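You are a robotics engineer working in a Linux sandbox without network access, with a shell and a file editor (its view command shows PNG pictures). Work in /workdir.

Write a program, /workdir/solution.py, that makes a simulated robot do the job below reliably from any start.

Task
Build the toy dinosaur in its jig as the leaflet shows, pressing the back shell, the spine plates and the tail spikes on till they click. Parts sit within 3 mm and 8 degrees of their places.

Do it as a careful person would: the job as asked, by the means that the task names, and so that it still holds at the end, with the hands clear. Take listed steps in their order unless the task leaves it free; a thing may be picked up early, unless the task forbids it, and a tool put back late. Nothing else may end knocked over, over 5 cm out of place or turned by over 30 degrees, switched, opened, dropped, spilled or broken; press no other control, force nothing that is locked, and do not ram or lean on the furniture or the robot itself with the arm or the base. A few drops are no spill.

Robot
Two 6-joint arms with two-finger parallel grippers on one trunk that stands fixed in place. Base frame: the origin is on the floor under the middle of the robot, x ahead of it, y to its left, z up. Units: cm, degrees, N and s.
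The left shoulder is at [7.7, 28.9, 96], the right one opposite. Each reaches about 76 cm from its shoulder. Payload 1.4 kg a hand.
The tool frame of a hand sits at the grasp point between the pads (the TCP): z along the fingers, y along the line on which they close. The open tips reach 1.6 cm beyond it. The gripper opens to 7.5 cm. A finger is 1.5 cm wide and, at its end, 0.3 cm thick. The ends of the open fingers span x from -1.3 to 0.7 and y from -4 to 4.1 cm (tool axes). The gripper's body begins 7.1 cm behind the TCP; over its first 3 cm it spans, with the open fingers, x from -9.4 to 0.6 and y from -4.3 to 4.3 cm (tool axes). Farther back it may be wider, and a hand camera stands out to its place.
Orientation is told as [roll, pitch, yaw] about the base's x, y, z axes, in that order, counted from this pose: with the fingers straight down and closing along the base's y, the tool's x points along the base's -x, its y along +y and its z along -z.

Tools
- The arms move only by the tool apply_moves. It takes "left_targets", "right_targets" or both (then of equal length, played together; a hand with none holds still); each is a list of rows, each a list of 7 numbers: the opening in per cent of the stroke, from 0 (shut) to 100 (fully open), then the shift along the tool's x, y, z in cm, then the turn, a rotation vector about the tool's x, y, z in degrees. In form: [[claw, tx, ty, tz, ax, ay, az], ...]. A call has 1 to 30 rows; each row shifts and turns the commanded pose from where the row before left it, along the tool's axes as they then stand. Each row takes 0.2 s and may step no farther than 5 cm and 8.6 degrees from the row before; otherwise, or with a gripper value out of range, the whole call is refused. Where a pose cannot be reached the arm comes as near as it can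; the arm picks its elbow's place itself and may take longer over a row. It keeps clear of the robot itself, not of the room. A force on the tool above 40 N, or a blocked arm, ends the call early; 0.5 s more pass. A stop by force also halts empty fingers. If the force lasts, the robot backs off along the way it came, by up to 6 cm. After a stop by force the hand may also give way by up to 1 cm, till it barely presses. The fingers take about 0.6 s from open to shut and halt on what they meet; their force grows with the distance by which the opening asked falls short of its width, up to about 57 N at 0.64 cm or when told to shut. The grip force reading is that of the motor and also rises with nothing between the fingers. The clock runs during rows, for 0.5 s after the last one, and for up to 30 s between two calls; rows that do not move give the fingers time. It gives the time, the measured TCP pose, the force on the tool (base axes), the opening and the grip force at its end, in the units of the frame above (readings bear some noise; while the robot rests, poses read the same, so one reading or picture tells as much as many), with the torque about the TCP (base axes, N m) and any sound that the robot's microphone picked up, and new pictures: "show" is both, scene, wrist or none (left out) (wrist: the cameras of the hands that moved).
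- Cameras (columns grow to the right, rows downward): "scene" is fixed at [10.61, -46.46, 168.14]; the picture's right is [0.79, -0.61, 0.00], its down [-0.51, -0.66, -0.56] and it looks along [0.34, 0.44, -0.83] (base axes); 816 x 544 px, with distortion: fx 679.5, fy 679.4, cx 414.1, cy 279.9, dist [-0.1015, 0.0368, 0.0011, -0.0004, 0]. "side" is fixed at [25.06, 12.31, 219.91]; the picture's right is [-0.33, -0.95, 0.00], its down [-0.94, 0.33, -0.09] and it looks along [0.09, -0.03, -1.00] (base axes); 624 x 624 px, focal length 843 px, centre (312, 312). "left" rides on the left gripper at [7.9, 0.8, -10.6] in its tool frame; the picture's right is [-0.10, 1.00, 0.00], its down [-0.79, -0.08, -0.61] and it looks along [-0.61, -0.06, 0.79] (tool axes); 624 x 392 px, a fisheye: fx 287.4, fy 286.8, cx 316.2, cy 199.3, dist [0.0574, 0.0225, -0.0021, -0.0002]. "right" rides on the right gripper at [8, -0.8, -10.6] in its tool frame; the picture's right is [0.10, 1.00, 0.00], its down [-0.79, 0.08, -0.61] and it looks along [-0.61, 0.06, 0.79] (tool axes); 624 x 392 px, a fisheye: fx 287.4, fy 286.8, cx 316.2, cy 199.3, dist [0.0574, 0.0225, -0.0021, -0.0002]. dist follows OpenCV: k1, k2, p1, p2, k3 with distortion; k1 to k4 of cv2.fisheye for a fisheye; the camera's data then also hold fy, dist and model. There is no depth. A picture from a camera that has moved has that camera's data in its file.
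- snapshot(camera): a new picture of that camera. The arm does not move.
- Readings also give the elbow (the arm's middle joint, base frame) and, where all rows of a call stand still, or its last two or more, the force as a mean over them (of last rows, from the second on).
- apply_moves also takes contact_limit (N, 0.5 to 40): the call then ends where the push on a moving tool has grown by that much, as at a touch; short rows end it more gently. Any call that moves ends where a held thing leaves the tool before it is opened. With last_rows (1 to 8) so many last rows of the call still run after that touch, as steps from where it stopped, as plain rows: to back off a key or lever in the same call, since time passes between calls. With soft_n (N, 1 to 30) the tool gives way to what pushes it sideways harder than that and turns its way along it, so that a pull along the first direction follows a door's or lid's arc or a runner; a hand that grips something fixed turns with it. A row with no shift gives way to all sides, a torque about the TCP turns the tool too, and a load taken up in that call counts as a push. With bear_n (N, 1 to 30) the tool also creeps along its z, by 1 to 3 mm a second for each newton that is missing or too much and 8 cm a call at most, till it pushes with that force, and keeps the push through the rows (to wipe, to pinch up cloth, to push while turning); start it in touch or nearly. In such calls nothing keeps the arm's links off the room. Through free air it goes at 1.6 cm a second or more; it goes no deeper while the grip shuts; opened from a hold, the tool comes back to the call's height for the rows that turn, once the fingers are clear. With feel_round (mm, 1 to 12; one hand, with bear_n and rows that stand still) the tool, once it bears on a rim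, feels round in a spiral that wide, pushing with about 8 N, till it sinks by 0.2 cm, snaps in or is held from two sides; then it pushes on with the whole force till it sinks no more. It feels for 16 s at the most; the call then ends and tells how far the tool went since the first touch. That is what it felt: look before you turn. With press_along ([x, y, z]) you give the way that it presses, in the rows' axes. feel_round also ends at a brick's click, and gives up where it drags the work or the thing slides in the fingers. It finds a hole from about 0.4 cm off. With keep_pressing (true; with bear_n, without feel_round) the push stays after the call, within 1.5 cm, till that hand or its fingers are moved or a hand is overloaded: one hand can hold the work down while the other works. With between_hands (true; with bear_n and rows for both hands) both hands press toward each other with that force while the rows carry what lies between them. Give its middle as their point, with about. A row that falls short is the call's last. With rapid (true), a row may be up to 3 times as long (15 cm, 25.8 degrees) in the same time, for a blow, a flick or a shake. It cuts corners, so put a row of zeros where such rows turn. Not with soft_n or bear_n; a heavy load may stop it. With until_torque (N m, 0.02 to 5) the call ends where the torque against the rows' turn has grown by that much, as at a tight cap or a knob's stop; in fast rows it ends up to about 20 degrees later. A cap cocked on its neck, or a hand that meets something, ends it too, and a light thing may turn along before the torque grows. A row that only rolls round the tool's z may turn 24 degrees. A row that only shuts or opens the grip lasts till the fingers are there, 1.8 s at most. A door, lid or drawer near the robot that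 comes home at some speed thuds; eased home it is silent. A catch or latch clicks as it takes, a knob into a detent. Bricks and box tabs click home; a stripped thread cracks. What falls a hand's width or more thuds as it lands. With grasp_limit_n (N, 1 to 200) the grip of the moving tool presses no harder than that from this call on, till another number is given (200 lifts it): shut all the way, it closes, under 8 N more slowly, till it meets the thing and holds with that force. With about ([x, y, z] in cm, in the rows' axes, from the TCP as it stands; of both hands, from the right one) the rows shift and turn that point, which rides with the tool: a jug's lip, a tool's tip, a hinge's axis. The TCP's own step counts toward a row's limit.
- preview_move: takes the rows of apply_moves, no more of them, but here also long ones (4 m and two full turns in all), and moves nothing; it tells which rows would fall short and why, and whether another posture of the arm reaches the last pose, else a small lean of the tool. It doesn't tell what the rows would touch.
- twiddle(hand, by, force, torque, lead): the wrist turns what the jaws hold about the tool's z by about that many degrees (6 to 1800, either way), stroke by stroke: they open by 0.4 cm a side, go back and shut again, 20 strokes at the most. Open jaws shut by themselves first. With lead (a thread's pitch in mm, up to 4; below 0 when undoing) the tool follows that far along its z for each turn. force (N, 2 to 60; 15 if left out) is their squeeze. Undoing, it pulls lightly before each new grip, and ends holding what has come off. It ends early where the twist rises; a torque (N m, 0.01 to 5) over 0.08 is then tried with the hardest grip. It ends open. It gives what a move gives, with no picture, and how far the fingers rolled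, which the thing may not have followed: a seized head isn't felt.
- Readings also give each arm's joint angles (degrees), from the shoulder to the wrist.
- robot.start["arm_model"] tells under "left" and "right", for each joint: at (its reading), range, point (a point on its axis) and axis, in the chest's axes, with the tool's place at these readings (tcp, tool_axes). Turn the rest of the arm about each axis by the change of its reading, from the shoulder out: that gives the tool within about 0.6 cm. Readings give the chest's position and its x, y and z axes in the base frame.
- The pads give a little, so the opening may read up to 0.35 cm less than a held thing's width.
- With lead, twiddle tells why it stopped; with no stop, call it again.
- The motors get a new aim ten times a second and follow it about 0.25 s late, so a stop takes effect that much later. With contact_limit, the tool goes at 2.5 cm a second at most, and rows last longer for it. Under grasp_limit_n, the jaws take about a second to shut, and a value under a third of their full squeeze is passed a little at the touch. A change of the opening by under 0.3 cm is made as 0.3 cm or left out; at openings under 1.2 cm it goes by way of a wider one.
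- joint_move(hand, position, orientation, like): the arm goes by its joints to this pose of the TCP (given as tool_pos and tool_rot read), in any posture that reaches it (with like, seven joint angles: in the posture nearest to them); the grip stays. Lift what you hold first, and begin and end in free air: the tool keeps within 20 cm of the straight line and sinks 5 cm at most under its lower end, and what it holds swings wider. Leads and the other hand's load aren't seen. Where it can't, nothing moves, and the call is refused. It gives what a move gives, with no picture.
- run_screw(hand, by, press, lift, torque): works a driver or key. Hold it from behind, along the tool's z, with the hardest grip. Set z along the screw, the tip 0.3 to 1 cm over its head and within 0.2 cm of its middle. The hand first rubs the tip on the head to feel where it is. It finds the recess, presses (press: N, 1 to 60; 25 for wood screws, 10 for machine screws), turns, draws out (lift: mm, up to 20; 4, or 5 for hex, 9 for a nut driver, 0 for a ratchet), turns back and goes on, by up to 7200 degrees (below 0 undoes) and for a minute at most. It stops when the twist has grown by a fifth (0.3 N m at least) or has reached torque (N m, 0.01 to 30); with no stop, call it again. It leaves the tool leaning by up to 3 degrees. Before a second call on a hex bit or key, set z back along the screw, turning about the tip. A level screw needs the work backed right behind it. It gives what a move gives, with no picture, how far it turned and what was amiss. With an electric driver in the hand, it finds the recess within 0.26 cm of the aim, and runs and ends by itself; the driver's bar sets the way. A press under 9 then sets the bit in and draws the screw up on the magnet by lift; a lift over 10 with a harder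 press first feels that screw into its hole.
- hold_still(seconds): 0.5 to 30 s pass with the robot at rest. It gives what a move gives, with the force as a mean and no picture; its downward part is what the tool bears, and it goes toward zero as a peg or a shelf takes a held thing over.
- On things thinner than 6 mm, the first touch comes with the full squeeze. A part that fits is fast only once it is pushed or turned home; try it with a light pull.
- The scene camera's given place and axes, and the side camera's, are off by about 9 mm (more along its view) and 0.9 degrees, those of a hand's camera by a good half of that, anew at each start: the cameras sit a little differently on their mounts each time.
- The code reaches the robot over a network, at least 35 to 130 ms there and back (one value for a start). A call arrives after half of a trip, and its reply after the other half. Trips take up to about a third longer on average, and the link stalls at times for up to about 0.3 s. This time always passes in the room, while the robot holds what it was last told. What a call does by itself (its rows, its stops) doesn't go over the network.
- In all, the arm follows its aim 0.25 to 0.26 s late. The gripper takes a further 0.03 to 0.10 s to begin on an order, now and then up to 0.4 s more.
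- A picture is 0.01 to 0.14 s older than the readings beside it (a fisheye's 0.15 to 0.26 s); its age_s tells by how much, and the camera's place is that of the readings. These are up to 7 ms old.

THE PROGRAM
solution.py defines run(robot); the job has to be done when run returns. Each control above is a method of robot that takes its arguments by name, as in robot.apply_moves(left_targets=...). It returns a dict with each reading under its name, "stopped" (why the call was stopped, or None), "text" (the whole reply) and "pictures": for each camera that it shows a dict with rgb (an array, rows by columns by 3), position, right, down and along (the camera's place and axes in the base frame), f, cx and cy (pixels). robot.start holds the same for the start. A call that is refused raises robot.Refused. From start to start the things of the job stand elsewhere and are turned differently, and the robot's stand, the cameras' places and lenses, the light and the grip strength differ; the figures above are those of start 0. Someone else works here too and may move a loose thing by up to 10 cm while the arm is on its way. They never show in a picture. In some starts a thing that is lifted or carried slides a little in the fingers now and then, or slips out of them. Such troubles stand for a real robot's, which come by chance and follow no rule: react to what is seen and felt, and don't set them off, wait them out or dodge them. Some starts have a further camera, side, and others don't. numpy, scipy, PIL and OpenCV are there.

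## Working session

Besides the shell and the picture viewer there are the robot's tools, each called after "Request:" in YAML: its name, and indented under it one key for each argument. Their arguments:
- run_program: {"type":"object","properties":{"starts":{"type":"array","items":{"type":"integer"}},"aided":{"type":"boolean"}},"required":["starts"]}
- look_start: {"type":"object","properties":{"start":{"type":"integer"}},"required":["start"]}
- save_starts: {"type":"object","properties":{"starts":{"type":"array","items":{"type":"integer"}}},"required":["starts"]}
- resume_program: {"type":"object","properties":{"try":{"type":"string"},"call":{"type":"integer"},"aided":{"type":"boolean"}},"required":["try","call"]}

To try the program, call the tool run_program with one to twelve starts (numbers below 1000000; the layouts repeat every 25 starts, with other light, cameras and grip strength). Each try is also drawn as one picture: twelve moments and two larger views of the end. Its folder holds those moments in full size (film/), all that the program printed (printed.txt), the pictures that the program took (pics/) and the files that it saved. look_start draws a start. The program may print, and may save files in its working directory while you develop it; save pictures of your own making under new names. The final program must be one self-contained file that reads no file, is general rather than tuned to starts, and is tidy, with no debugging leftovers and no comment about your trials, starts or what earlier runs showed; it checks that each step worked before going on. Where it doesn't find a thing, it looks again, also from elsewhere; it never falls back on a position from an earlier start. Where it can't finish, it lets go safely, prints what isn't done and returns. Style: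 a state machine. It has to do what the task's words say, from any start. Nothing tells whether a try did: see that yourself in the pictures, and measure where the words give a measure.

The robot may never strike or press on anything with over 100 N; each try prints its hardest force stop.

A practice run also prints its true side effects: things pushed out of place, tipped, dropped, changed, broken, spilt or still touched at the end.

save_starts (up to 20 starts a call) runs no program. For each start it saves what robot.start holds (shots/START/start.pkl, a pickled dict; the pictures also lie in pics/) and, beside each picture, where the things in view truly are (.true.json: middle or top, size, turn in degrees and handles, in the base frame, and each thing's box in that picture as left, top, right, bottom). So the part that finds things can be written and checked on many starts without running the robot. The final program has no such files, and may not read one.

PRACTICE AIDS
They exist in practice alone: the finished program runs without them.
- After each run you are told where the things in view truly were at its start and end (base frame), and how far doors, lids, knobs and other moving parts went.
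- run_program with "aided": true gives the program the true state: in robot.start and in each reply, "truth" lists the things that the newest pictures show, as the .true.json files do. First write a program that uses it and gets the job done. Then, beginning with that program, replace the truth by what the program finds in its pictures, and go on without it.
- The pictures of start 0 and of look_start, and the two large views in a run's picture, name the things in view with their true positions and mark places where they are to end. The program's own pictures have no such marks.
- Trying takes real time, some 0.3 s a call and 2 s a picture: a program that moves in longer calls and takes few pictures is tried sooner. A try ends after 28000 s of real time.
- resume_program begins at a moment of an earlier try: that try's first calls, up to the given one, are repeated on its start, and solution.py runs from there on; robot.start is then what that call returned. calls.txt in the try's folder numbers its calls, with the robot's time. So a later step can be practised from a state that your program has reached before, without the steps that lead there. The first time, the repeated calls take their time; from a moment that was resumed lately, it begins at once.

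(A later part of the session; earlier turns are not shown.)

```bash
cd /workdir && cat src/i_planning.py && cat src/b2_leaflet.py
```

```text
# ---------------------------------------------------------------- grasps and plans

# Per kind of part, the ways to pinch it: (centre, closing axis, width, spots of the pad, penalty).
# A spot of the pad is given by its x and its distance from the fingertip.
DEEP, SHALLOW = [(-0.1, 0.65)], [(0, 0.35)]
CORNERS = [(0.5, 0.2), (-0.5, 0.2)]
PINCHES = {
    "belly": [((x, 0, -0.6), Y, 5.4, DEEP, 0.15 * abs(x)) for x in (0, -1.5, 1.5)],
    "back": [((x, 0, 0.7), Y, 5.35, [(-0.1, 0.45)], 0.2 * abs(x)) for x in (0, -1, 1, -2.5, 2.5)],
    "leg": [((0.885, 0, 4.2), Y, 2.58, DEEP, 0), ((1.2, 0, 4.4), Y, 2.58, [(0, 0.6)], 0.2),
            ((0.51, 0, 4.4), X, 2.52, SHALLOW, 0.5),
            *(((0.84, 0, 3.0), rotation(Z * angle) @ X, width, DEEP, 2.0)
              for angle, width in ((0, 1.7), (30, 2.0), (-30, 2.0), (90, 2.3)))],
    "head": [((2.9, 0, 1.3), Y, 1.95, DEEP, 0), ((1.2, 0, 1.3), Y, 2.2, DEEP, 0.4),
             ((4.9, 0, 1.12), Y, 2.14, SHALLOW, 0.8), ((4.6, 0, 1.12), Z, 2.2, DEEP, 2.0)],
    "tail": [((3.0, 0, 1.1), Y, 2.1, DEEP, 0), ((5.2, 0, 0.9), Y, 1.85, DEEP, 0.4),
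             ((8.4, 0, 0.95), Y, 3.19, SHALLOW, 0.8), ((8.4, 0, 0.72), Z, 1.45, DEEP, 2.0)],
    "spike": [((0, 0, 0.82), Y, 1.2, SHALLOW, 0)],
    **{kind: [((0, 0, 1.05), Y, 0.5, DEEP, 0), ((0, 0, 0.466 * high[2]), X, 2 * high[0], SHALLOW + CORNERS, 1.5)]
       for kind in PLATES for high in [SHAPES[kind].bounds[1]]}}
# Pinches that will do only for moving a part to a better spot.
ROUGH_PINCHES = {
    "belly": [((x, 0, -0.6), Y, 5.4, DEEP, 1) for x in (-4.3, 4.3)],
    "back": [((x, 0, 0.7), Y, 5.3, [(-0.1, 0.45)], 1) for x in (-4.3, 4.3)],
    "leg": [((0.85, 0, z), rotation(Z * angle) @ X, 2.0, SHALLOW, 0.5) for z in (0.6, 1.8) for angle in (0, 45, 90, 135)]
    + [((0.6, 0, 2.85), Z, 5.7, SHALLOW, 1)],
    "head": [((6.3, 0, 0.95), Y, 1.85, SHALLOW, 1), ((1.0, 0, 1.4), Z, 2.7, DEEP, 2), ((3.2, 0, 1.25), Z, 1.85, DEEP, 1.5)],
    "tail": [((1.0, 0, 1.3), Y, 2.3, DEEP, 1), ((10.6, 0, 0.9), Y, 3.19, SHALLOW, 1), ((3.0, 0, 1.1), Z, 2.2, DEEP, 1.5)],
    "spike": [((0, 0, 0.97), Z, 3.21, SHALLOW, 0.5), ((0, 0, 1.3), Y, 1.0, SHALLOW, 1), ((0, 0, 0.2), Y, 1.2, SHALLOW, 0.3)],
    **{kind: [((0, 0, (high[2] - 0.7) / 2), Z, high[2] + 0.7, CORNERS, 1)]
       for kind in PLATES for high in [SHAPES[kind].bounds[1]]}}
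FINGER_GAP = 0.45
HOVER = 2.5
REGRASP_COST = 4.0
SNAP_FORCE = 18
MOST_GIVE = 10  # the robot stops where the command leads the tool by much more than this
# Who takes a part and how, and where it goes. If that is a site, the pose is relative to the site.
Move = collections.namedtuple("Move", "cost part arm grasp site pose")


class Grasp:
    """The tool's pose in a part's frame, and the width of the part there. A rough grasp may shift the part."""

    def __init__(self, frame, width, penalty=0.0, rough=False):
        self.frame, self.width, self.penalty, self.rough = frame, width, penalty, rough
        self.opening = min(max(width + 2 * FINGER_GAP, 1.5), STROKE)

    def turned(self, turn):
        return Grasp(turn @ self.frame, self.width, self.penalty, self.rough)


def pinching(centre, axis, spots, tilts):
    """The poses of the tool, at each tilt about the closing axis, that put a spot of the pads on a centre."""
    approach = unit(np.cross(np.cross(axis, -Z if abs(axis[2]) < 0.9 else X), axis))
    for (x, bite), y, tilt in itertools.product(spots, (axis, -axis), tilts):
        z = rotation(axis * tilt) @ approach
        yield pose(centre, np.c_[np.cross(y, z), y, z]) @ pose((-x, 0, bite - FINGERTIP)), bite


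@functools.cache
def grasps_of(kind):
    found = []
    for centre, axis, width, spots, penalty in PINCHES[kind]:
        finger = FINGER_POINTS + Y * width / 2
        points = np.vstack([finger, finger * [1, -1, 1], PALM_POINTS])
        for frame, bite in pinching(centre, axis, spots, np.arange(0, 360, 7.5)):
            if SHAPES[kind].clearance(carry(frame, points), 0).min() > -0.13:
                if width < 1.5 and frame[2, 2] < 0:
                    lowest = carry(frame, finger[finger[:, 2] > 1])[:, 2].min()
                    frame = shifted(frame, Z * max((0.1 if kind == "spike" else 0.4) - lowest, 0))
                found.append(Grasp(frame, width, penalty + 2 * max(0.3 - bite, 0)))
    return found


def rough_grasps(part):
    """Grasps of a lying part whose closing axis is askew, so that the part turns as the fingers shut."""
    found, ground = [], carry(part.pose, part.shape.corners)[:, 2].min()
    for centre, axis, width, spots, penalty in PINCHES[part.name] + ROUGH_PINCHES[part.name]:
        centre, lengthwise, axis = carry(part.pose, centre), width > 2.8 and abs(axis[2]) > 0.9, part.pose[:3, :3] @ axis
        yaws = (0, -12, 12) if lengthwise else (0, -16, 16, -32, 32)
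        for yaw, skew in itertools.product(yaws, (0, -11, 11, -22, 22)):
            closing = rotation(Z * (heading(axis) + yaw)) @ rotation(Y * skew) @ X
            askew = min(angle_between(closing, axis), angle_between(closing, -axis))
            if askew < 40:
                span = width + 0.45 * (width * (1 / np.cos(np.radians(askew)) - 1) + 1.5 * np.tan(np.radians(abs(yaw))))
                tips = np.vstack(mirrored([(PAD_EDGE, span / 2 + FINGER_GAP + 0.36, FINGERTIP)]))
                for tool, bite in pinching(centre, closing, spots, range(-50, 51, 10)):
                    lift = max(ground + 0.1 - carry(tool, tips)[:, 2].min(), 0)
                    if lift < bite + 0.1:
                        found.append(Grasp(inverse(part.pose) @ shifted(tool, Z * lift), span,
                                           penalty + (askew / 22) ** 2 + 4 * lift + 0.5, rough=True))
    return found


def make_pokes():
    """The poses in which the shut fingers rest across the back shell's middle slot; if they lean, on their corner."""
    top, pokes = pose(Z * SHAPES["back"].bounds[1, 2]), []
    for yaw, pitch in itertools.product([*range(45, 136, 15), *range(225, 316, 15)], range(-40, 41, 10)):
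        tool = turned(Z * yaw) @ turned(Y * pitch) @ DOWN
        pokes.append(Grasp(top @ tool @ pose(X * PAD_EDGE * np.sign(tool[2, 0].round(3)) - Z * FINGERTIP), 0))
    return pokes


def way_up(tool):
    """The steepest way out that lies in the plane of the pads."""
    return unit(Z - tool[2, 1] * tool[:3, 1])


def sunk_depth(part, frame, tool):
    """How far the fingertips reach below the top of the part."""
    return carry(frame, part.shape.corners)[:, 2].max() - carry(tool, FINGER_POINTS)[:, 2].min()


def hover_height(part, frame, grasp, site):
    """How far above its place the hand stands clear, with or without the part."""
    return max(sunk_depth(part, frame, frame @ grasp.frame), 0 if site is None else ENTRIES[part.name].clear) + HOVER


def alike(tools, tool):
    """Which of the poses are much like this one."""
    return (np.linalg.norm(tools[:, :3, 3] - tool[:3, 3], axis=1) < 1.5) & ((tools * tool)[:, :3, :3].sum((1, 2)) > 2.85)


def thinned(items, most):
    return items[::1 + len(items) // most]


class Planner:
    """Finds the hand and the grasp that take a part to a site, by way of other places if need be.

    Costs come as tables with a row per arm and a column per grasp; inf marks what can't be done.
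    """

    def __init__(self, scene, arms, part, grasps):
        self.scene, self.arms, self.part, self.grasps = scene, arms, part, grasps
        self.is_held = any(arm.held is part for arm in arms)

    def costs(self, frame, site=None, among=True, most_skew=25):
        """The cost of holding the part at a pose."""
        tools = frame @ np.array([grasp.frame for grasp in self.grasps])
        lean = np.degrees(np.arccos(np.clip(-tools[:, 2, 2], -1, 1)))
        skew = np.degrees(np.arcsin(np.abs(tools[:, 2, 1]) - 1e-9))
        allowed = among & np.tile((lean < 62) & (skew < most_skew), (2, 1))
        costs = np.where(allowed, (lean / 45) ** 2 + (2 * skew / most_skew) ** 2, np.inf)
        spare = site is not None and site.kind != self.part.name
        if site is not None and site.rolls:
            costs += [1 if spare else 10 * (grasp.width > 1) for grasp in self.grasps]
        bodies = self.scene.bodies(self.part) + [Body(self.part.shape, frame)]
        for arm, cost in zip(self.arms, costs):
            cost += 3 * sum(alike(tools, tool) for culprit, tool in self.scene.flops if culprit is arm) ** 2
            for height in (0, 1):
                live = np.nonzero(np.isfinite(cost))[0]
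                if len(live):
                    frames = tools[live]
                    for tool, k in zip(frames, live if height else []):
                        tool[:3, 3] += way_up(tool) * hover_height(self.part, frame, self.grasps[k], site)
                    angles, awkward = reach(arm, frames, self.scene)
                    cost[live] += awkward * (1.5 - height)
                    if site is not None and site.snaps and not (spare or height or self.part.name == "back"):
                        cost[live] += np.maximum(arm.give(angles) * SNAP_FORCE - MOST_GIVE, 0)
            for k in np.nonzero(np.isfinite(cost))[0]:
                grasp = self.grasps[k]
                tight = self.tightness(arm, tools[k], grasp, bodies)
                if np.isinf(tight) and spare and grasp.width > 1:  # a plate may be let go before it is quite down
                    tight = 6 + self.tightness(arm, shifted(tools[k], 0.3 * Z), grasp, bodies)
                cost[k] += grasp.penalty + tight
        return costs

    def tightness(self, arm, tool, grasp, bodies):
        """The cost of the little room that the hand has at a grasp and on the way out of it."""
        points, needs = hand_points(arm, grasp.opening)
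        lifts = way_up(tool) * np.array([0, 0.6, 1.3, 2.2, 3.4, 5])[:, None, None]
        thin = self.part.name in ("spike", *PLATES)  # the fingertips may come down on the ground round these
        gap = room(carry(tool, points) + lifts + 0.07 * thin * Z, needs, bodies, 0.35).min()
        if gap < -0.04:
            return np.inf
        shut = carry(tool, hand_points(arm, grasp.width * (grasp.width > 1))[0]) + lifts[:3]
        others = room(shut, needs, [body for body in bodies[:-1] if body.name not in ("mat", "jig")], 0.6, -np.inf).min()
        blind = share_in_sight(bodies[-1], carry(tool, arm.mount[:3, 3]), [*bodies[:-1], arm.beam]) < 0.2
        return np.inf if others < 0.03 else 2 * (1 - gap / 0.35) ** 2 + 5 * (1 - others / 0.6) ** 2 + 3 * blind

    def poses_in(self, site):
        return [site.pose @ turn for turn in twins(self.part.name)]

    def on_mat(self, attitude, near, margin):
        """The poses of the part, turned about the vertical from an attitude, on free spots of the mat, nearest first."""
        shape = self.part.shape
        lying = pose(rot=attitude) @ pose(-shape.centre)
        lying = shifted(lying, -Z * carry(lying, shape.corners)[:, 2].min())
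        spots = np.array(list(itertools.product((-13, -10.5, -2, 4, 10), range(-44, 36, 4), [0])))
        found, others = [], [body for body in self.scene.bodies(self.part) if body.name != "mat"]
        for spot in spots[np.argsort(np.linalg.norm(spots - near, axis=1))]:
            frames = np.array([pose(spot, rotation(Z * yaw)) @ lying for yaw in range(0, 360, 30)])
            skins = carry(frames, shape.skin[::3])
            inside = (skins[..., :2] - margin > MAT_EDGES[::2]) & (skins[..., :2] + margin < MAT_EDGES[1::2])
            found += list(frames[inside.all((1, 2)) & (room(skins, np.zeros(1), others, margin, -np.inf) >= margin)])
        return found

    def stops(self, target):
        """(site, pose) of the places where the part may be set down the right way up, the nearest first."""
        if self.part.name in PLATES:
            spare = [site for site in self.scene.sites if site.takes(self.part.name) and site.kind != self.part.name]
            return [(site, frame) for site in spare for frame in self.poses_in(site)]
        down = RESTS[self.part.name][0] - 0.05 * Z * (self.part.name == "spike")  # tip up, lest it rock onto its cone
        upright = rotation(turn_onto(unit(down), -Z))
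        return [(None, frame) for frame in self.on_mat(upright, (self.part.centre + 2 * target.pose[:3, 3]) / 3, 1.0)]

    def move(self, costs, site, frame, more=0.0):
        arm, grasp = np.unravel_index(np.argmin(costs), costs.shape)
        return Move(costs.min() + more, self.part, self.arms[arm], self.grasps[grasp], site,
                    frame if site is None else inverse(site.pose) @ frame)

    def ends(self, target):
        """The cost of holding the part in the target, for each of its poses there."""
        return np.array([self.costs(frame, target) for frame in self.poses_in(target)])

    def plan(self, target, start, ends, direct=True):
        """The first move of the cheapest way with one stop at most, given the cost of taking the part up."""
        end = ends.min(0)
        best = cheapest(self.move(start + costs, target, frame, 0 if direct else np.inf)
                        for costs, frame in zip(ends, self.poses_in(target)))
        if best.cost > start.min() + end.min() + REGRASP_COST + 1:
            among, tried = (start < start.min() + 3) | (end < end.min() + 3), 0
            for site, frame in self.stops(target):
                costs = self.costs(frame, site, among)
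                best = cheapest([best, self.move(start + costs, site, frame, (costs + end).min() + REGRASP_COST)])
                tried += 1 if np.isfinite(best.cost) else 0.1
                if tried > 40:
                    break
        return best

    def roughened(self, start):
        """A planner that knows rough grasps too, and the cost of taking the part up by its grasps."""
        if self.part.site is not None or self.is_held:
            return self, start
        rough = Planner(self.scene, self.arms, self.part, rough_grasps(self.part))
        return (Planner(self.scene, self.arms, self.part, self.grasps + rough.grasps),
                np.hstack([start, rough.costs(self.part.pose)]))

    def handiest(self, start, bias=0):
        """A planner for the best few grasps, and the cost of taking the part up by them."""
        best = np.unique(np.argsort(start + bias, axis=1)[:, :12])
        return Planner(self.scene, self.arms, self.part, [self.grasps[k] for k in best]), start[:, best]

    def detour(self, target, start, ends):
        """The move to a place from which there is a plan; failing that, one that tips the part toward upright."""
        rough, rough_start = self.roughened(start)
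        mover, start = rough.handiest(rough_start)
        if not np.isfinite(start).any():
            return mover.move(start, None, self.part.pose)
        stops, onward = thinned(self.stops(target), 60), ends.min(0)
        tables = [self.costs(frame, site) for site, frame in stops]
        for costs in tables:
            onward = np.minimum(onward, costs + (costs + ends.min(0)).min() + REGRASP_COST)
        if self.part.site is None and not self.is_held:
            stops += [(None, frame) for frame in self.on_mat(self.part.pose[:3, :3], target.pose[:3, 3], 2.0)[:480:5]]
        moves = [mover.move(start + np.inf, None, self.part.pose)]
        for site, frame in stops:
            costs = start + mover.costs(frame, site, np.isfinite(start))
            if np.isfinite(costs).any():
                rest = (self.costs(frame, site, np.isfinite(onward)) + onward).min()
                moves.append(mover.move(costs, site, frame, rest + REGRASP_COST))
        best = cheapest(moves)
        return best if np.isfinite(best.cost) else rough.tumble(rough_start)

    def tumble(self, start):
        """The move that lets the part go on the mat, as nearly upright as the hand can turn it."""
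        attitude, down = self.part.pose[:3, :3], RESTS[self.part.name][0]
        turn = turn_onto(attitude @ down, -Z)
        leans = np.array([angle_between(grasp.frame[:3, 2], down) for grasp in self.grasps])
        mover, start = self.handiest(start, (leans / 15) ** 2)
        best = mover.move(start + np.inf, None, self.part.pose)
        for leeway, angle in itertools.product((0.4, 1.0), range(int(min(length(turn), 100)), -7, -7)):
            for frame in self.on_mat(rotation(unit(turn) * angle) @ attitude, np.zeros(3), 2.0)[:300:7]:
                costs = start + mover.costs(shifted(frame, Z * leeway), None, np.isfinite(start), 55)
                best = cheapest([best, mover.move(costs, None, frame, 50)])
            if np.isfinite(best.cost):
                break
        return best


def cheapest(moves):
    return min(moves, key=lambda move: move.cost)


def next_move(scene, arms, parts, target):
    """The first move toward filling a site with one of these parts. Its cost is inf if there is none."""
    planners = [Planner(scene, arms, part, grasps_of(part.name)) for part in parts]
    ends = planners[0].ends(target)
    starts = [(planner, planner.costs(planner.part.pose, planner.part.site)) for planner in planners]
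    starts.sort(key=lambda pair: min((pair[1] + ends).min(), pair[1].min() + REGRASP_COST + 10))
    for method, (planner, start) in itertools.product((Planner.plan, Planner.detour), starts):
        move = method(planner, target, start, ends)
        if np.isfinite(move.cost):
            break
    return move


# ---------------------------------------------------------------- what the leaflet shows

# Per kind of part, how it goes home: the point of it that has to be steered, the height over its seat at which
# it is clear of everything there, by how much it stands off along its own x below that, the heights at which
# it meets a rim, and the height and the sideways miss under which it has surely gone in.
Entry = collections.namedtuple("Entry", "key clear aside gates inside leeway", defaults=[0.45])
ENTRIES = {"belly": Entry((0, 0, -2), 1.5, 0, (0.6,), 0.4),
           "leg": Entry((-0.3, 0, 4.35), 4.9, 0.6, (1.15,), 0.55),
           "head": Entry((-0.3, 0, 1.05), 1.7, 0.5, (1.4,), 0.6),
           "tail": Entry((-0.3, 0, 1.05), 1.7, 0.5, (1.4,), 0.6),
           "back": Entry((0, 0, -0.6), 2.0, 0, (0.95, 0.62), 0.42),
           "spike": Entry((0, 0, -0.63), 0.63, 0, (0.65,), 0.33, 0.35),
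           **{kind: Entry((0, 0, -0.7), 0.7, 0, (0.72,), 0.36, 0.35) for kind in PLATES}}
# Per kind of part, by how much it may be shifted and turned as it sits in its place, along and about the jig's axes.
PLAY = {"belly": ([0.08, 0.15, 0.01], [0.4, 1, 1]), "back": ([0.1, 0.17, 0.08], [0.7, 1.5, 1]),
        "leg": ([0.15, 0.18, 0.02], [2, 1.5, 2.5]), "head": ([0.15, 0.18, 0.01], [0.7, 6, 2.5]),
        "tail": ([0.15, 0.18, 0.01], [0.7, 6, 2.5]), **{kind: ([0.12, 0.12, 0.05], 2.5) for kind in ("spike", *PLATES)}}


class Site:
    """A place for a part: on the bench, or on the part that sits in another site."""

    def __init__(self, name, kind, host, position, yaw=0, snaps=False):
        self.name, self.kind, self.host, self.snaps = name, kind, host, snaps
        self.local = pose(position, rotation(Z * yaw))
        self.part, self.done = None, False

    @property
    def pose(self):
        if self.host is None:
            return self.local
        return (self.host.pose if self.host.part is None else self.host.part.pose) @ self.local

    @property
    def ideal(self):
        """The pose that it has if every part under it sits just where it should."""
        return self.local if self.host is None else self.host.ideal @ self.local

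    @property
    def rolls(self):
        """Whether a push at its side would roll the part that it is on."""
        return self.host is not None and self.host.kind in ("head", "tail") and self.kind in PLATES

    def takes(self, kind):
        """Whether a part of this kind can be put here now. Any plate stands in any slot."""
        fits = kind == self.kind or kind in PLATES and self.kind in (None, *PLATES)
        return fits and self.part is None and (self.host is None or self.host.done)


def make_steps():
    """The leaflet's steps, each a list of sites that may be filled in any order."""
    small, medium, large = PLATES
    belly = Site("belly shell", "belly", None, (0, 0, 5.87), 90)
    legs = [Site("leg", "leg", belly, (x, 2.75 * side, -4.87), 90 * side) for x in (3.2, -3.2) for side in (1, -1)]
    head = Site("head", "head", belly, (6.85, 0, -1.67))
    tail = Site("tail", "tail", belly, (-6.85, 0, -1.67), 180)
    back = Site("back shell", "back", belly, (0, 0, 0), snaps=True)
    ridge = [Site(kind + " on the back", kind, back, (x, 0, z), snaps=True)
             for (x, z), kind in zip(BACK_SLOTS, (small, medium, large, medium, small))]
    ends = [Site(f"{kind} on the {host.name}", kind, host, (x, 0, z), snaps=True)
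            for (x, z), kind, host in zip([NECK_SLOT, *TAIL_SLOTS], (small, medium, small), (head, tail, tail))]
    spikes = [Site("tail spike", "spike", tail, hole, snaps=True) for hole in CLUB_HOLES]
    return [[belly], legs, [head, tail], [back], ridge, ends, spikes]


def make_rack_slots():
    return [Site("rack", None, None, (x, -25.76 - 5 * k, 1.2), 90) for x in (5, 10.5) for k in range(4)]
```

```bash
cd /workdir && cat src/e_arm.py src/f_routes.py
```

```text
# ---------------------------------------------------------------- arms

JOINT_STIFFNESS = np.radians([8000, 8000, 8000, 1000, 1000, 1000])  # N cm per degree
JOINT_FRICTION = np.array([0.18, 0.78, 0.5, 0.35, 0.3, 0.25])  # degrees by which a joint trails
RELUCTANCE = np.array([0.3, 0.15, 0.2, 0.03, 0.03, 0.03])  # of each joint, to take part in a fine correction
FIX_WEIGHTS = np.array([1, 1, 0.5, 0, 0, 0.2])
GEAR_PLAY = 0.15
STROKE = 7.5
ROW_SHIFT, ROW_TURN, ROW_SWING = 3.5, 8.0, 9.0
BALL_RADII = np.array([5, 6, 5, 4.7, 4.7, 5, 4.6, 4.2, 8, 4.5, 2])
LINK_BALLS = slice(0, 8)


class Calibration:
    """Where the tool truly is at given joint readings: a Kalman filter on the arm's flaws.

    Each joint has an offset, a passing drift, a flex under gravity and gear play.
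    The arm's base and the tool each have a small twist besides.
    """

    DRIFT = np.array([0.1, 0.1, 0.12, 0.2, 0.15, 0.15])

    def __init__(self, chain, base):
        self.chain, self.base, self.tip = chain, base, np.eye(4)
        self.flaws = np.array([np.zeros(6), np.zeros(6), [0, 0.02, 0.015, 0.05, 0.05, 0],
                               [-GEAR_PLAY, 0, 0, 0, -0.07, -0.05]])
        self.covariance = np.diag(np.r_[0.8, 0.8, 0.8, 3, 3, 3, self.DRIFT, 0, 0.01, 0.01, 0.02, 0.02, 0,
                                        0.04, 0, 0, 0, 0.04, 0.04, 2.5, 2.5, 1.2, 0.4, 0.8, 1.5,
                                        0.15, 0.15, 0.15, 0.4, 0.4, 0.4] ** 2)
        self.angles, self.play = chain.home, np.zeros(6)

    def _terms(self, angles):
        tool, points, axes = self.chain.joints(angles)
        masses = np.repeat((tool[..., :3, 3] - 9 * tool[..., :3, 2])[..., None, :], 6, -2)
        masses[..., 1, :] = (masses[..., 1, :] + points[..., 2, :]) / 2
        load = (axes * np.cross(masses - points, -Z)).sum(-1)
        return np.stack(np.broadcast_arrays(1.0, 1.0, load, self.play), -2)

    def _bend(self, angles):
        return (self.flaws * self._terms(angles)).sum(-2)

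    def tool(self, angles):
        return self.base @ self.chain.forward(angles + self._bend(angles)) @ self.tip

    def balls(self, angles):
        """The centres of balls, of BALL_RADII, that cover the arm's links and its hand."""
        tool, points, _ = self.chain.joints(angles + self._bend(angles))
        shoulder, elbow, wrist, motor = np.moveaxis(points[..., 1:5, :], -2, 0)
        hand = np.moveaxis(carry(tool, [(-4.4, 0, -16.6), (-4.4, 0, -7), (0, 0, -1), (8, 0, -10.6)]), -2, 0)
        centres = [(shoulder + elbow) / 2, *np.linspace(elbow, wrist, 5), hand[0] + 6.5 * unit(motor - hand[0]), *hand]
        return carry(self.base, np.stack(centres, -2))

    def solve(self, goal, near=None):
        """Joint readings that put the tool at a pose in the world, and by how much they miss it."""
        bent, miss = self.chain.solve(inverse(self.base) @ goal @ inverse(self.tip), near, self.chain.usable)
        return bent - self._bend(bent - self._bend(bent)), miss

    def advance(self, angles):
        """Takes in a new reading."""
        moved, self.angles = angles - self.angles, angles
        self.play = np.clip(self.play + moved / GEAR_PLAY, -1, 1)
        keep = np.ones(len(self.covariance))
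        keep[6:12] = np.exp(-np.abs(moved) / 10 - 0.02)
        self.flaws[1] *= keep[6:12]
        self.covariance *= np.outer(keep, keep)
        self.covariance[6:12, 6:12] += np.diag(self.DRIFT ** 2 * (1 - keep[6:12] ** 2))

    def _sensitivity(self):
        tool, shoulder = self.tool(self.angles), carry(self.base, self.chain.points[0])
        jacobian = np.kron(np.eye(2), self.base[:3, :3]) @ self.chain.jacobian(self.angles + self._bend(self.angles))[1]
        base = np.eye(6)
        base[:3, 3:] = np.radians(np.cross(np.eye(3), tool[:3, 3] - shoulder)).T
        return np.hstack([*(jacobian * term for term in self._terms(self.angles)), base,
                          np.kron(np.eye(2), tool[:3, :3])])

    def doubt(self):
        """The covariance of the tool's pose."""
        sensitivity = self._sensitivity()
        return sensitivity @ self.covariance @ sensitivity.T

    def learn(self, tool, covariance):
        """Takes in the tool's pose as fitted to a picture, with doubt() as its prior."""
        doubt = self.doubt()
        gain = self.covariance @ self._sensitivity().T @ np.linalg.inv(doubt)
        self.covariance -= gain @ (doubt - covariance) @ gain.T
        for _ in range(3):
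            step = gain @ twist_between(self.tool(self.angles), tool)
            self.flaws += step[:24].reshape(4, 6)
            self.base = twisted(self.base, step[24:30], carry(self.base, self.chain.points[0]))
            self.tip = self.tip @ pose(step[30:33], rotation(step[33:]))


def camera_pose(picture):
    left, _, right = np.linalg.svd(np.array([picture["right"], picture["down"], picture["along"]]).T)
    return pose(picture["position"], left @ right)


class Arm:
    """Moves one hand by its joints and keeps track of where it is and what it holds."""

    def __init__(self, robot, side, base):
        self.robot, self.side = robot, side
        self.chain = Chain(robot.start, side)
        self.calibration = Calibration(self.chain, base)
        self.mount = inverse(read_pose(robot.start, side)) @ camera_pose(robot.start["pictures"][side])
        self.balance = np.zeros(2)
        self.opening = STROKE
        self.held = self.grasp = self.partner = None
        self.sag, self.drag = np.zeros(6), np.zeros(6)
        self.sounds = []
        self.read(robot.start)
        self.command = self.angles

    @property
    def angles(self):
        return self.calibration.angles

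    @property
    def pose(self):
        """The tool's pose in the world, as last seen and carried on by the readings."""
        return self.calibration.tool(self.angles)

    @property
    def beam(self):
        return Body(BEAM, self.calibration.base)

    @property
    def snapped(self):
        return self.sounds[-1:] == ["snap"]

    def read(self, reply):
        self.reply, self.width = reply, reply[self.side + "_width"]
        self.sounds += re.findall("snap|pop", str(reply.get("heard")))
        rough = np.array(reply[self.side + "_joint angles"])[MOTORS]
        self.calibration.advance(self.chain.solve(read_pose(reply, self.side), rough)[0])
        if self.held is not None:
            self.held.pose = self.pose @ self.grasp

    def solve(self, goal):
        return self.calibration.solve(goal, self.angles)[0]

    def follow(self, postures, **options):
        """Commands the joints through these postures. Returns whether they got to the last."""
        rows, reached = [], []
        for posture in np.clip(postures, *self.chain.usable):
            start = reached[-1] if reached else self.command
            count = 1
            while True:
                between = np.linspace(start, posture, count + 1)
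                frames = self.chain.forward(between)
                steps = [inverse(a) @ b for a, b in zip(frames, frames[1:])]
                steps = np.array([np.r_[step[:3, 3], rotation_vector(step[:3, :3])] for step in steps])
                excess = (np.linalg.norm(steps.reshape(-1, 2, 3), axis=2) / [ROW_SHIFT, ROW_TURN]).max()
                excess = max(excess, np.abs(posture - start).max() / count / ROW_SWING)
                if excess <= 1:
                    break
                count = int(count * excess) + 1
            rows += [[100 * self.opening / STROKE, *step] for step in steps.round(5).tolist()]
            reached += list(between[1:])
        for first in range(0, len(rows), 30):
            self.read(self.robot.apply_moves(**{self.side + "_targets": rows[first:first + 30]},
                                             **{"show": "none", **options}))
            self.command = reached[min(first + 30, len(rows)) - 1]
            if self.reply["stopped"] or "out of reach" in self.reply["text"]:
                self.command = self.angles + (0 if self.reply["stopped"] else self.sag)
                return False
        return True

    def resync(self):
        """In free air, makes the robot's commanded pose the one that is reckoned with here."""
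        frame = self.chain.forward(self.command)
        rot = frame @ DOWN
        turns = np.degrees([np.arctan2(rot[2, 1], rot[2, 2]), -np.arcsin(rot[2, 0]), np.arctan2(rot[1, 0], rot[0, 0])])
        self.read(self.robot.joint_move(hand=self.side, position=frame[:3, 3].tolist(), orientation=turns.tolist(),
                                        like=np.insert(self.command, 2, 0).tolist()))

    def line(self, goal):
        """Postures along the straight line from the tool's pose to the goal."""
        twist = twist_between(self.pose, goal)
        count = int(max(length(twist[:3]) / 1.5, length(twist[3:]) / 6)) + 1
        return self.solve(np.array([blend(self.pose, goal, (k + 1) / count) for k in range(count)]))

    def go(self, postures, gain=0.5, **options):
        """Goes through the postures, commanding ahead by what the joints lose to friction and sag."""
        commands, last = [], self.angles
        for posture in postures:
            self.drag = np.clip(self.drag + (posture - last) / 0.3, -1, 1)
            commands.append(posture + self.sag + self.drag * JOINT_FRICTION)
            last = posture
        arrived = self.follow(commands, **options)
        if arrived:
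            self.sag = np.clip(self.sag + gain * (last - self.angles), -4, 4)
        return arrived

    def step(self, goal, **options):
        """Goes straight to a pose in the world."""
        return self.go(self.line(goal), **options)

    def jacobian(self, point):
        """The shift of a point of the tool, and its turn, per degree of each joint, in world axes."""
        tool, jacobian = self.chain.jacobian(self.angles)
        jacobian[:3] += np.radians(np.cross(jacobian[3:].T, tool[:3, :3] @ point)).T
        return np.kron(np.eye(2), self.calibration.base[:3, :3]) @ jacobian

    def fixing(self, twist, point):
        """The turns of the joints, mostly of the wrist's, that shift and yaw a point of the tool a little."""
        jacobian = self.jacobian(point)
        weighted = jacobian.T * FIX_WEIGHTS ** 2
        return np.linalg.solve(weighted @ jacobian + np.diag(RELUCTANCE ** 2), weighted @ twist)

    def creep(self, twist, fix, point):
        """Moves the command on by a small twist, and by a fix that is left to the wrist.

        Shoulder and elbow stick and slip whenever they reverse, so they are kept going one way.
        """
        step = np.linalg.solve(self.jacobian(point), twist) + self.fixing(fix, point)
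        drag, self.drag = self.drag, np.clip(self.drag + step / 0.3, -1, 1)
        return self.follow([self.command + step + (self.drag - drag) * JOINT_FRICTION])

    def pushing(self, force, point):
        """By how much the command must lead the joints to press with a force at a point of the tool."""
        return np.degrees(force @ self.jacobian(point)[:3]) / JOINT_STIFFNESS

    def give(self, postures):
        """For each posture, by how far the command must lead the tool for each newton that it presses down."""
        shifts = self.chain.jacobian(postures)[1][:, :3]
        return np.linalg.norm((shifts * (np.degrees(shifts[:, 2]) / JOINT_STIFFNESS)[:, None]).sum(2), axis=1)

    def swinging(self, shift, point):
        """The turns of the wrist's joints that shift a point of the tool sideways, whatever its height does."""
        jacobian = self.jacobian(point)[[0, 1, 5], 3:] * [[1], [1], [0.2]]
        turns = np.linalg.solve(jacobian.T @ jacobian + 1e-3 * np.eye(3), jacobian.T @ np.r_[shift[:2], 0])
        return np.r_[0, 0, 0, turns]

    def push(self, force, point, turns=0.0):
        """Pushes straight down with a point of the tool, from wherever it has got to, while joints turn."""
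        self.drag = np.clip(self.drag + turns / 0.3, -1, 1)
        goal = self.angles + turns + self.sag + self.drag * JOINT_FRICTION + self.pushing(-Z * force, point)
        return self.follow([(self.command + goal) / 2, goal])

    def grip(self, opening, **options):
        self.opening = float(np.clip(opening, 0, STROKE))
        return self.follow([self.command] * 2, **options)

    def view(self):
        """A new picture, from where the camera is believed to be."""
        self.follow([self.command], show="wrist")
        view = View(self.reply["pictures"][self.side], self.pose @ self.mount, self.balance)
        view.pivot = inverse(self.mount)[:3, 3]
        view.riders, view.screens = gripper(inverse(self.mount), self.width), [self.beam]
        view.prior = (view.pose, np.linalg.inv(self.calibration.doubt()))
        return view

    def calibrate_mount(self):
        """Finds where the camera sits on the hand, from the fingers at several openings."""
        weights = stiffness(0.5, 0.4)
        for opening in (STROKE, 5.0, 3.0, 1.5):
            self.grip(opening)
            view = self.view()
            view.pose, view.riders, view.screens = self.mount, [], []
            view.prior = (self.mount, weights)
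            fingers = gripper(np.eye(4), self.width)
            fit([(view, finger) for finger in fingers[:2]], [view], fingers, (20, 10, 4, 3))
            self.mount, weights = view.pose, np.linalg.inv(view.covariance)


# ---------------------------------------------------------------- room and routes

def make_finger_points():
    """Points on the finger at +y and on its pad, close together near the tip."""
    levels, points, z = np.array(FINGER_LEVELS)[::-1].T, [], FINGERTIP
    while z > levels[0, 0]:
        spacing = 0.3 + 0.13 * (FINGERTIP - z)
        back, inner, outer = (np.interp(z, levels[0], column) for column in levels[1:])
        back, front = min(back, -PAD_EDGE), PAD_EDGE if z > -2 else 0.45
        points += [(x, y, z) for x in np.linspace(back, front, int((front - back) / spacing) + 2) for y in (inner, outer)]
        z -= spacing
    return np.array(points)


FINGER_POINTS = make_finger_points()
PALM_POINTS = np.array([(x, y, z) for x in np.linspace(-9.4, 0.7, 7) for y in np.linspace(-4.4, 4.4, 6)
                        for z in (-5.5, -6.9, -11) if z == -6.9 or x < -9 or z < -7 and abs(y) > 4])
WRIST_POINTS = np.vstack([level(z, 3.2, 3.2, 2, 8, -4.4) for z in (-13, -16, -20)])


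def hand_points(arm, opening, load=None):
    """Points on the hand, its camera and its load (tool frame), and the room that each needs."""
    finger = FINGER_POINTS + Y * opening / 2
    points = np.vstack([finger, finger * [1, -1, 1], PALM_POINTS, WRIST_POINTS])
    needs = 0.07 * np.maximum(-points[:, 2], 0)
    rod = np.linspace(carry(arm.mount, -Z), (0, 0, -14), 5)
    carried = np.zeros((0, 3)) if load is None else load
    return np.vstack([points, rod, carried]), np.r_[needs, 2.0, np.full(4, 1.4), np.zeros(len(carried))]


def room(points, needs, bodies, limit=1.0, floor=TABLE_Z):
    """For each set of points, the least gap between them and the floor or the bodies, up to a limit."""
    gaps, reach = points[..., 2] - floor, limit + needs.max()
    corners = box(*np.c_[points.min((0, 1)), points.max((0, 1))].ravel())
    for body in bodies:
        to_body, (low, high) = inverse(body.pose), body.shape.bounds + [[-reach], [reach]]
        span = carry(to_body, corners)
        if (span.max(0) > low).all() and (span.min(0) < high).all():
            local = carry(to_body, points)
            near = ((local > low) & (local < high)).all(-1)
            gaps[near] = np.minimum(gaps[near], body.shape.clearance(local[near], reach))
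    return np.minimum((gaps - needs).min(1), limit)


def room_from_robot(arm, angles):
    """For each posture, the gap between the hand and the robot's beam, shoulder and upper arm."""
    tools, joints, _ = arm.chain.joints(angles)
    hull = np.vstack([box(-0.4, 0.4, -4.1, 4.1, 1.6, 1.6)[::2], PALM.corners, WRIST_POINTS, arm.mount[:3, 3]])
    points = carry(tools, hull)
    beyond = np.maximum(BEAM.bounds[0] - points, points - BEAM.bounds[1])
    gaps = np.linalg.norm(np.maximum(beyond, 0), axis=-1) + np.minimum(beyond.max(-1), 0)
    for start, end, radius in ((joints[:, 0] - 4 * Z, joints[:, 0] + 4 * Z, 7.3), (joints[:, 1], joints[:, 2], 4.4)):
        offset, along = points - start[:, None], (end - start)[:, None]
        share = np.clip((offset * along).sum(-1) / (along * along).sum(-1), 0, 1)
        gaps = np.minimum(gaps, np.linalg.norm(offset - share[..., None] * along, axis=-1) - radius)
    gaps[:, -1] -= 1.6
    return gaps.min(1) - 0.6


def room_for_arm(arm, angles, scene):
    """For each posture, the least gap of the links to the fixtures and of the hand to the robot."""
    links = arm.calibration.balls(angles)[:, LINK_BALLS]
    return np.minimum(room(links, BALL_RADII[LINK_BALLS], scene.fixtures, 5.0), room_from_robot(arm, angles))


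def room_from_partner(arm, angles):
    own, other = arm.calibration.balls(angles), arm.partner.calibration.balls(arm.partner.angles)
    return (np.linalg.norm(own[:, :, None] - other, axis=-1) - BALL_RADII - BALL_RADII[:, None]).min((1, 2))


def reach(arm, frames, scene):
    """Postures for poses in the world, and how awkward each is (inf where it is out of reach)."""
    angles, miss = arm.calibration.solve(frames)
    low, high = arm.chain.safe
    spare, gap = np.minimum(angles - low, high - angles), room_for_arm(arm, angles, scene)
    cost = np.maximum(1 - spare / [10, 10, 25, 10, 20, 8], 0) ** 2 @ [1, 1, 3, 1, 1, 1] + 4 * np.maximum(1 - gap / 2.5, 0) ** 2
    return angles, np.where((miss < 0.02) & (spare.min(1) > 0) & (gap > 0.6), cost, np.inf)


def find_route(arm, goal, scene):
    """Postures that lead from the present one to the goal through free air, as low as is safe; or None."""
    load = None if arm.held is None else carry(arm.grasp, arm.held.shape.skin)
    points, needs = hand_points(arm, max(arm.opening, arm.width), load)
    ends, bodies = np.array([arm.angles, goal]), scene.bodies(arm.held)

    def gaps(postures):
        return np.min([room(carry(arm.calibration.tool(postures), points), needs, bodies, 2.0),
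                       room_for_arm(arm, postures, scene) + 0.8, room_from_partner(arm, postures)], axis=0)

    def clear(route, margin):
        marks = carry(arm.chain.forward(route), [(0, 0, 0), (9, 0, -10), (-9, 0, -10)])
        counts = np.linalg.norm(np.diff(marks, axis=0), axis=2).max(1) / 1.2 + 2
        path = np.vstack([np.linspace(a, b, int(n)) for a, b, n in zip(route, route[1:], counts)])
        away = np.linalg.norm(arm.chain.forward(path)[:, None, :3, 3] - marks[[0, -1], 0], axis=2)
        wanted = np.minimum((end_gaps + 0.25 * away).min(1), margin)
        return all((gaps(path[k::3]) >= wanted[k::3]).all() for k in range(min(3, len(path))))

    end_gaps = np.minimum(gaps(ends), 1.4) - 0.3
    chance, tools = np.random.default_rng(0), arm.chain.forward(ends)
    for attempt in range(200):
        shifts = np.tile(Z * 2.5 * attempt, (2, 1))
        if attempt > 5:
            shifts = Z * chance.uniform(0, 16, (2, 1)) - tools[:, :3, 2] * chance.uniform(0, 14, (2, 1))
            shifts += chance.normal(0, min(0.15 * attempt, 10), (2, 3)) * [1, 1, 0.2]
        frames = np.array([shifted(tool, shift) for tool, shift in zip(tools, shifts)])
        route = np.vstack([ends[:1], arm.chain.solve(frames, ends, arm.chain.safe, 0.05)[0], ends[1:]])
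        if clear(route, 1.8 if attempt < 40 else 1.0):
            return np.repeat(route, [1, 2, 2, 1], axis=0)
    return None


def parking(arm, scene):
    """A folded posture, swung as far outward as the room allows."""
    postures = np.array([[swing, -12, 108, 62, 90, 0] for swing in range(-30, 31, 10)], float)
    return postures[np.argmax(np.minimum(room_for_arm(arm, postures, scene), 4.0))]


def viewpoints(arm, target, distance, scene, aside=0.0):
    """Free postures from which the camera sees a point ahead or aside, the steep and easy ones first."""
    outward = heading(target - carry(arm.calibration.base, arm.chain.points[0]))
    sight = carry(arm.mount, distance * unit([aside, -0.15, 1]))
    yaws, pitches = np.array(list(itertools.product(range(-90, 91, 30), range(30, -41, -10)))).T
    frames = np.array([pose(target) @ turned(Z * (outward + yaw)) @ turned(Y * pitch) @ DOWN @ pose(-sight)
                       for yaw, pitch in zip(yaws, pitches)])
    angles, cost = reach(arm, frames, scene)
    points, needs = hand_points(arm, STROKE)
    free = np.minimum(room(carry(frames, points), needs, scene.bodies(), 2.5), room_for_arm(arm, angles, scene))
    eyes = (frames @ arm.mount)[:, :3, 3]
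    hidden = first_hit([arm.beam], target, unit(eyes - target))[0] < distance
    cost += np.where((free < 2.5) | hidden, np.inf, ((pitches - 30) / 25) ** 2 + (yaws / 70) ** 2)
    return [(cost[k], angles[k]) for k in np.argsort(cost) if np.isfinite(cost[k])]


def side_viewpoints(arm, scene):
    """Postures from which the camera sees the part in the other hand from the side, the best first."""
    holder, load, found = arm.partner, arm.partner.held, []
    bodies = gripper(holder.pose, holder.width) + scene.bodies(load)
    for distance, aside in itertools.product((18, 21, 25, 30, 36), (-1, 0, 1)):
        for _, angles in viewpoints(arm, load.centre, distance, scene, aside):
            eye = carry(arm.calibration.tool(angles), arm.mount[:3, 3])
            squareness = abs(unit(eye - load.centre) @ holder.pose[:3, 1])
            if squareness > 0.5 and room_from_partner(arm, angles[None])[0] > 1:
                seen = share_in_sight(load, eye, bodies)
                found += [(squareness * np.sqrt(seen) / distance, angles)] * int(seen > 0.15)
    return [angles for _, angles in sorted(found, key=lambda pair: -pair[0])]
```

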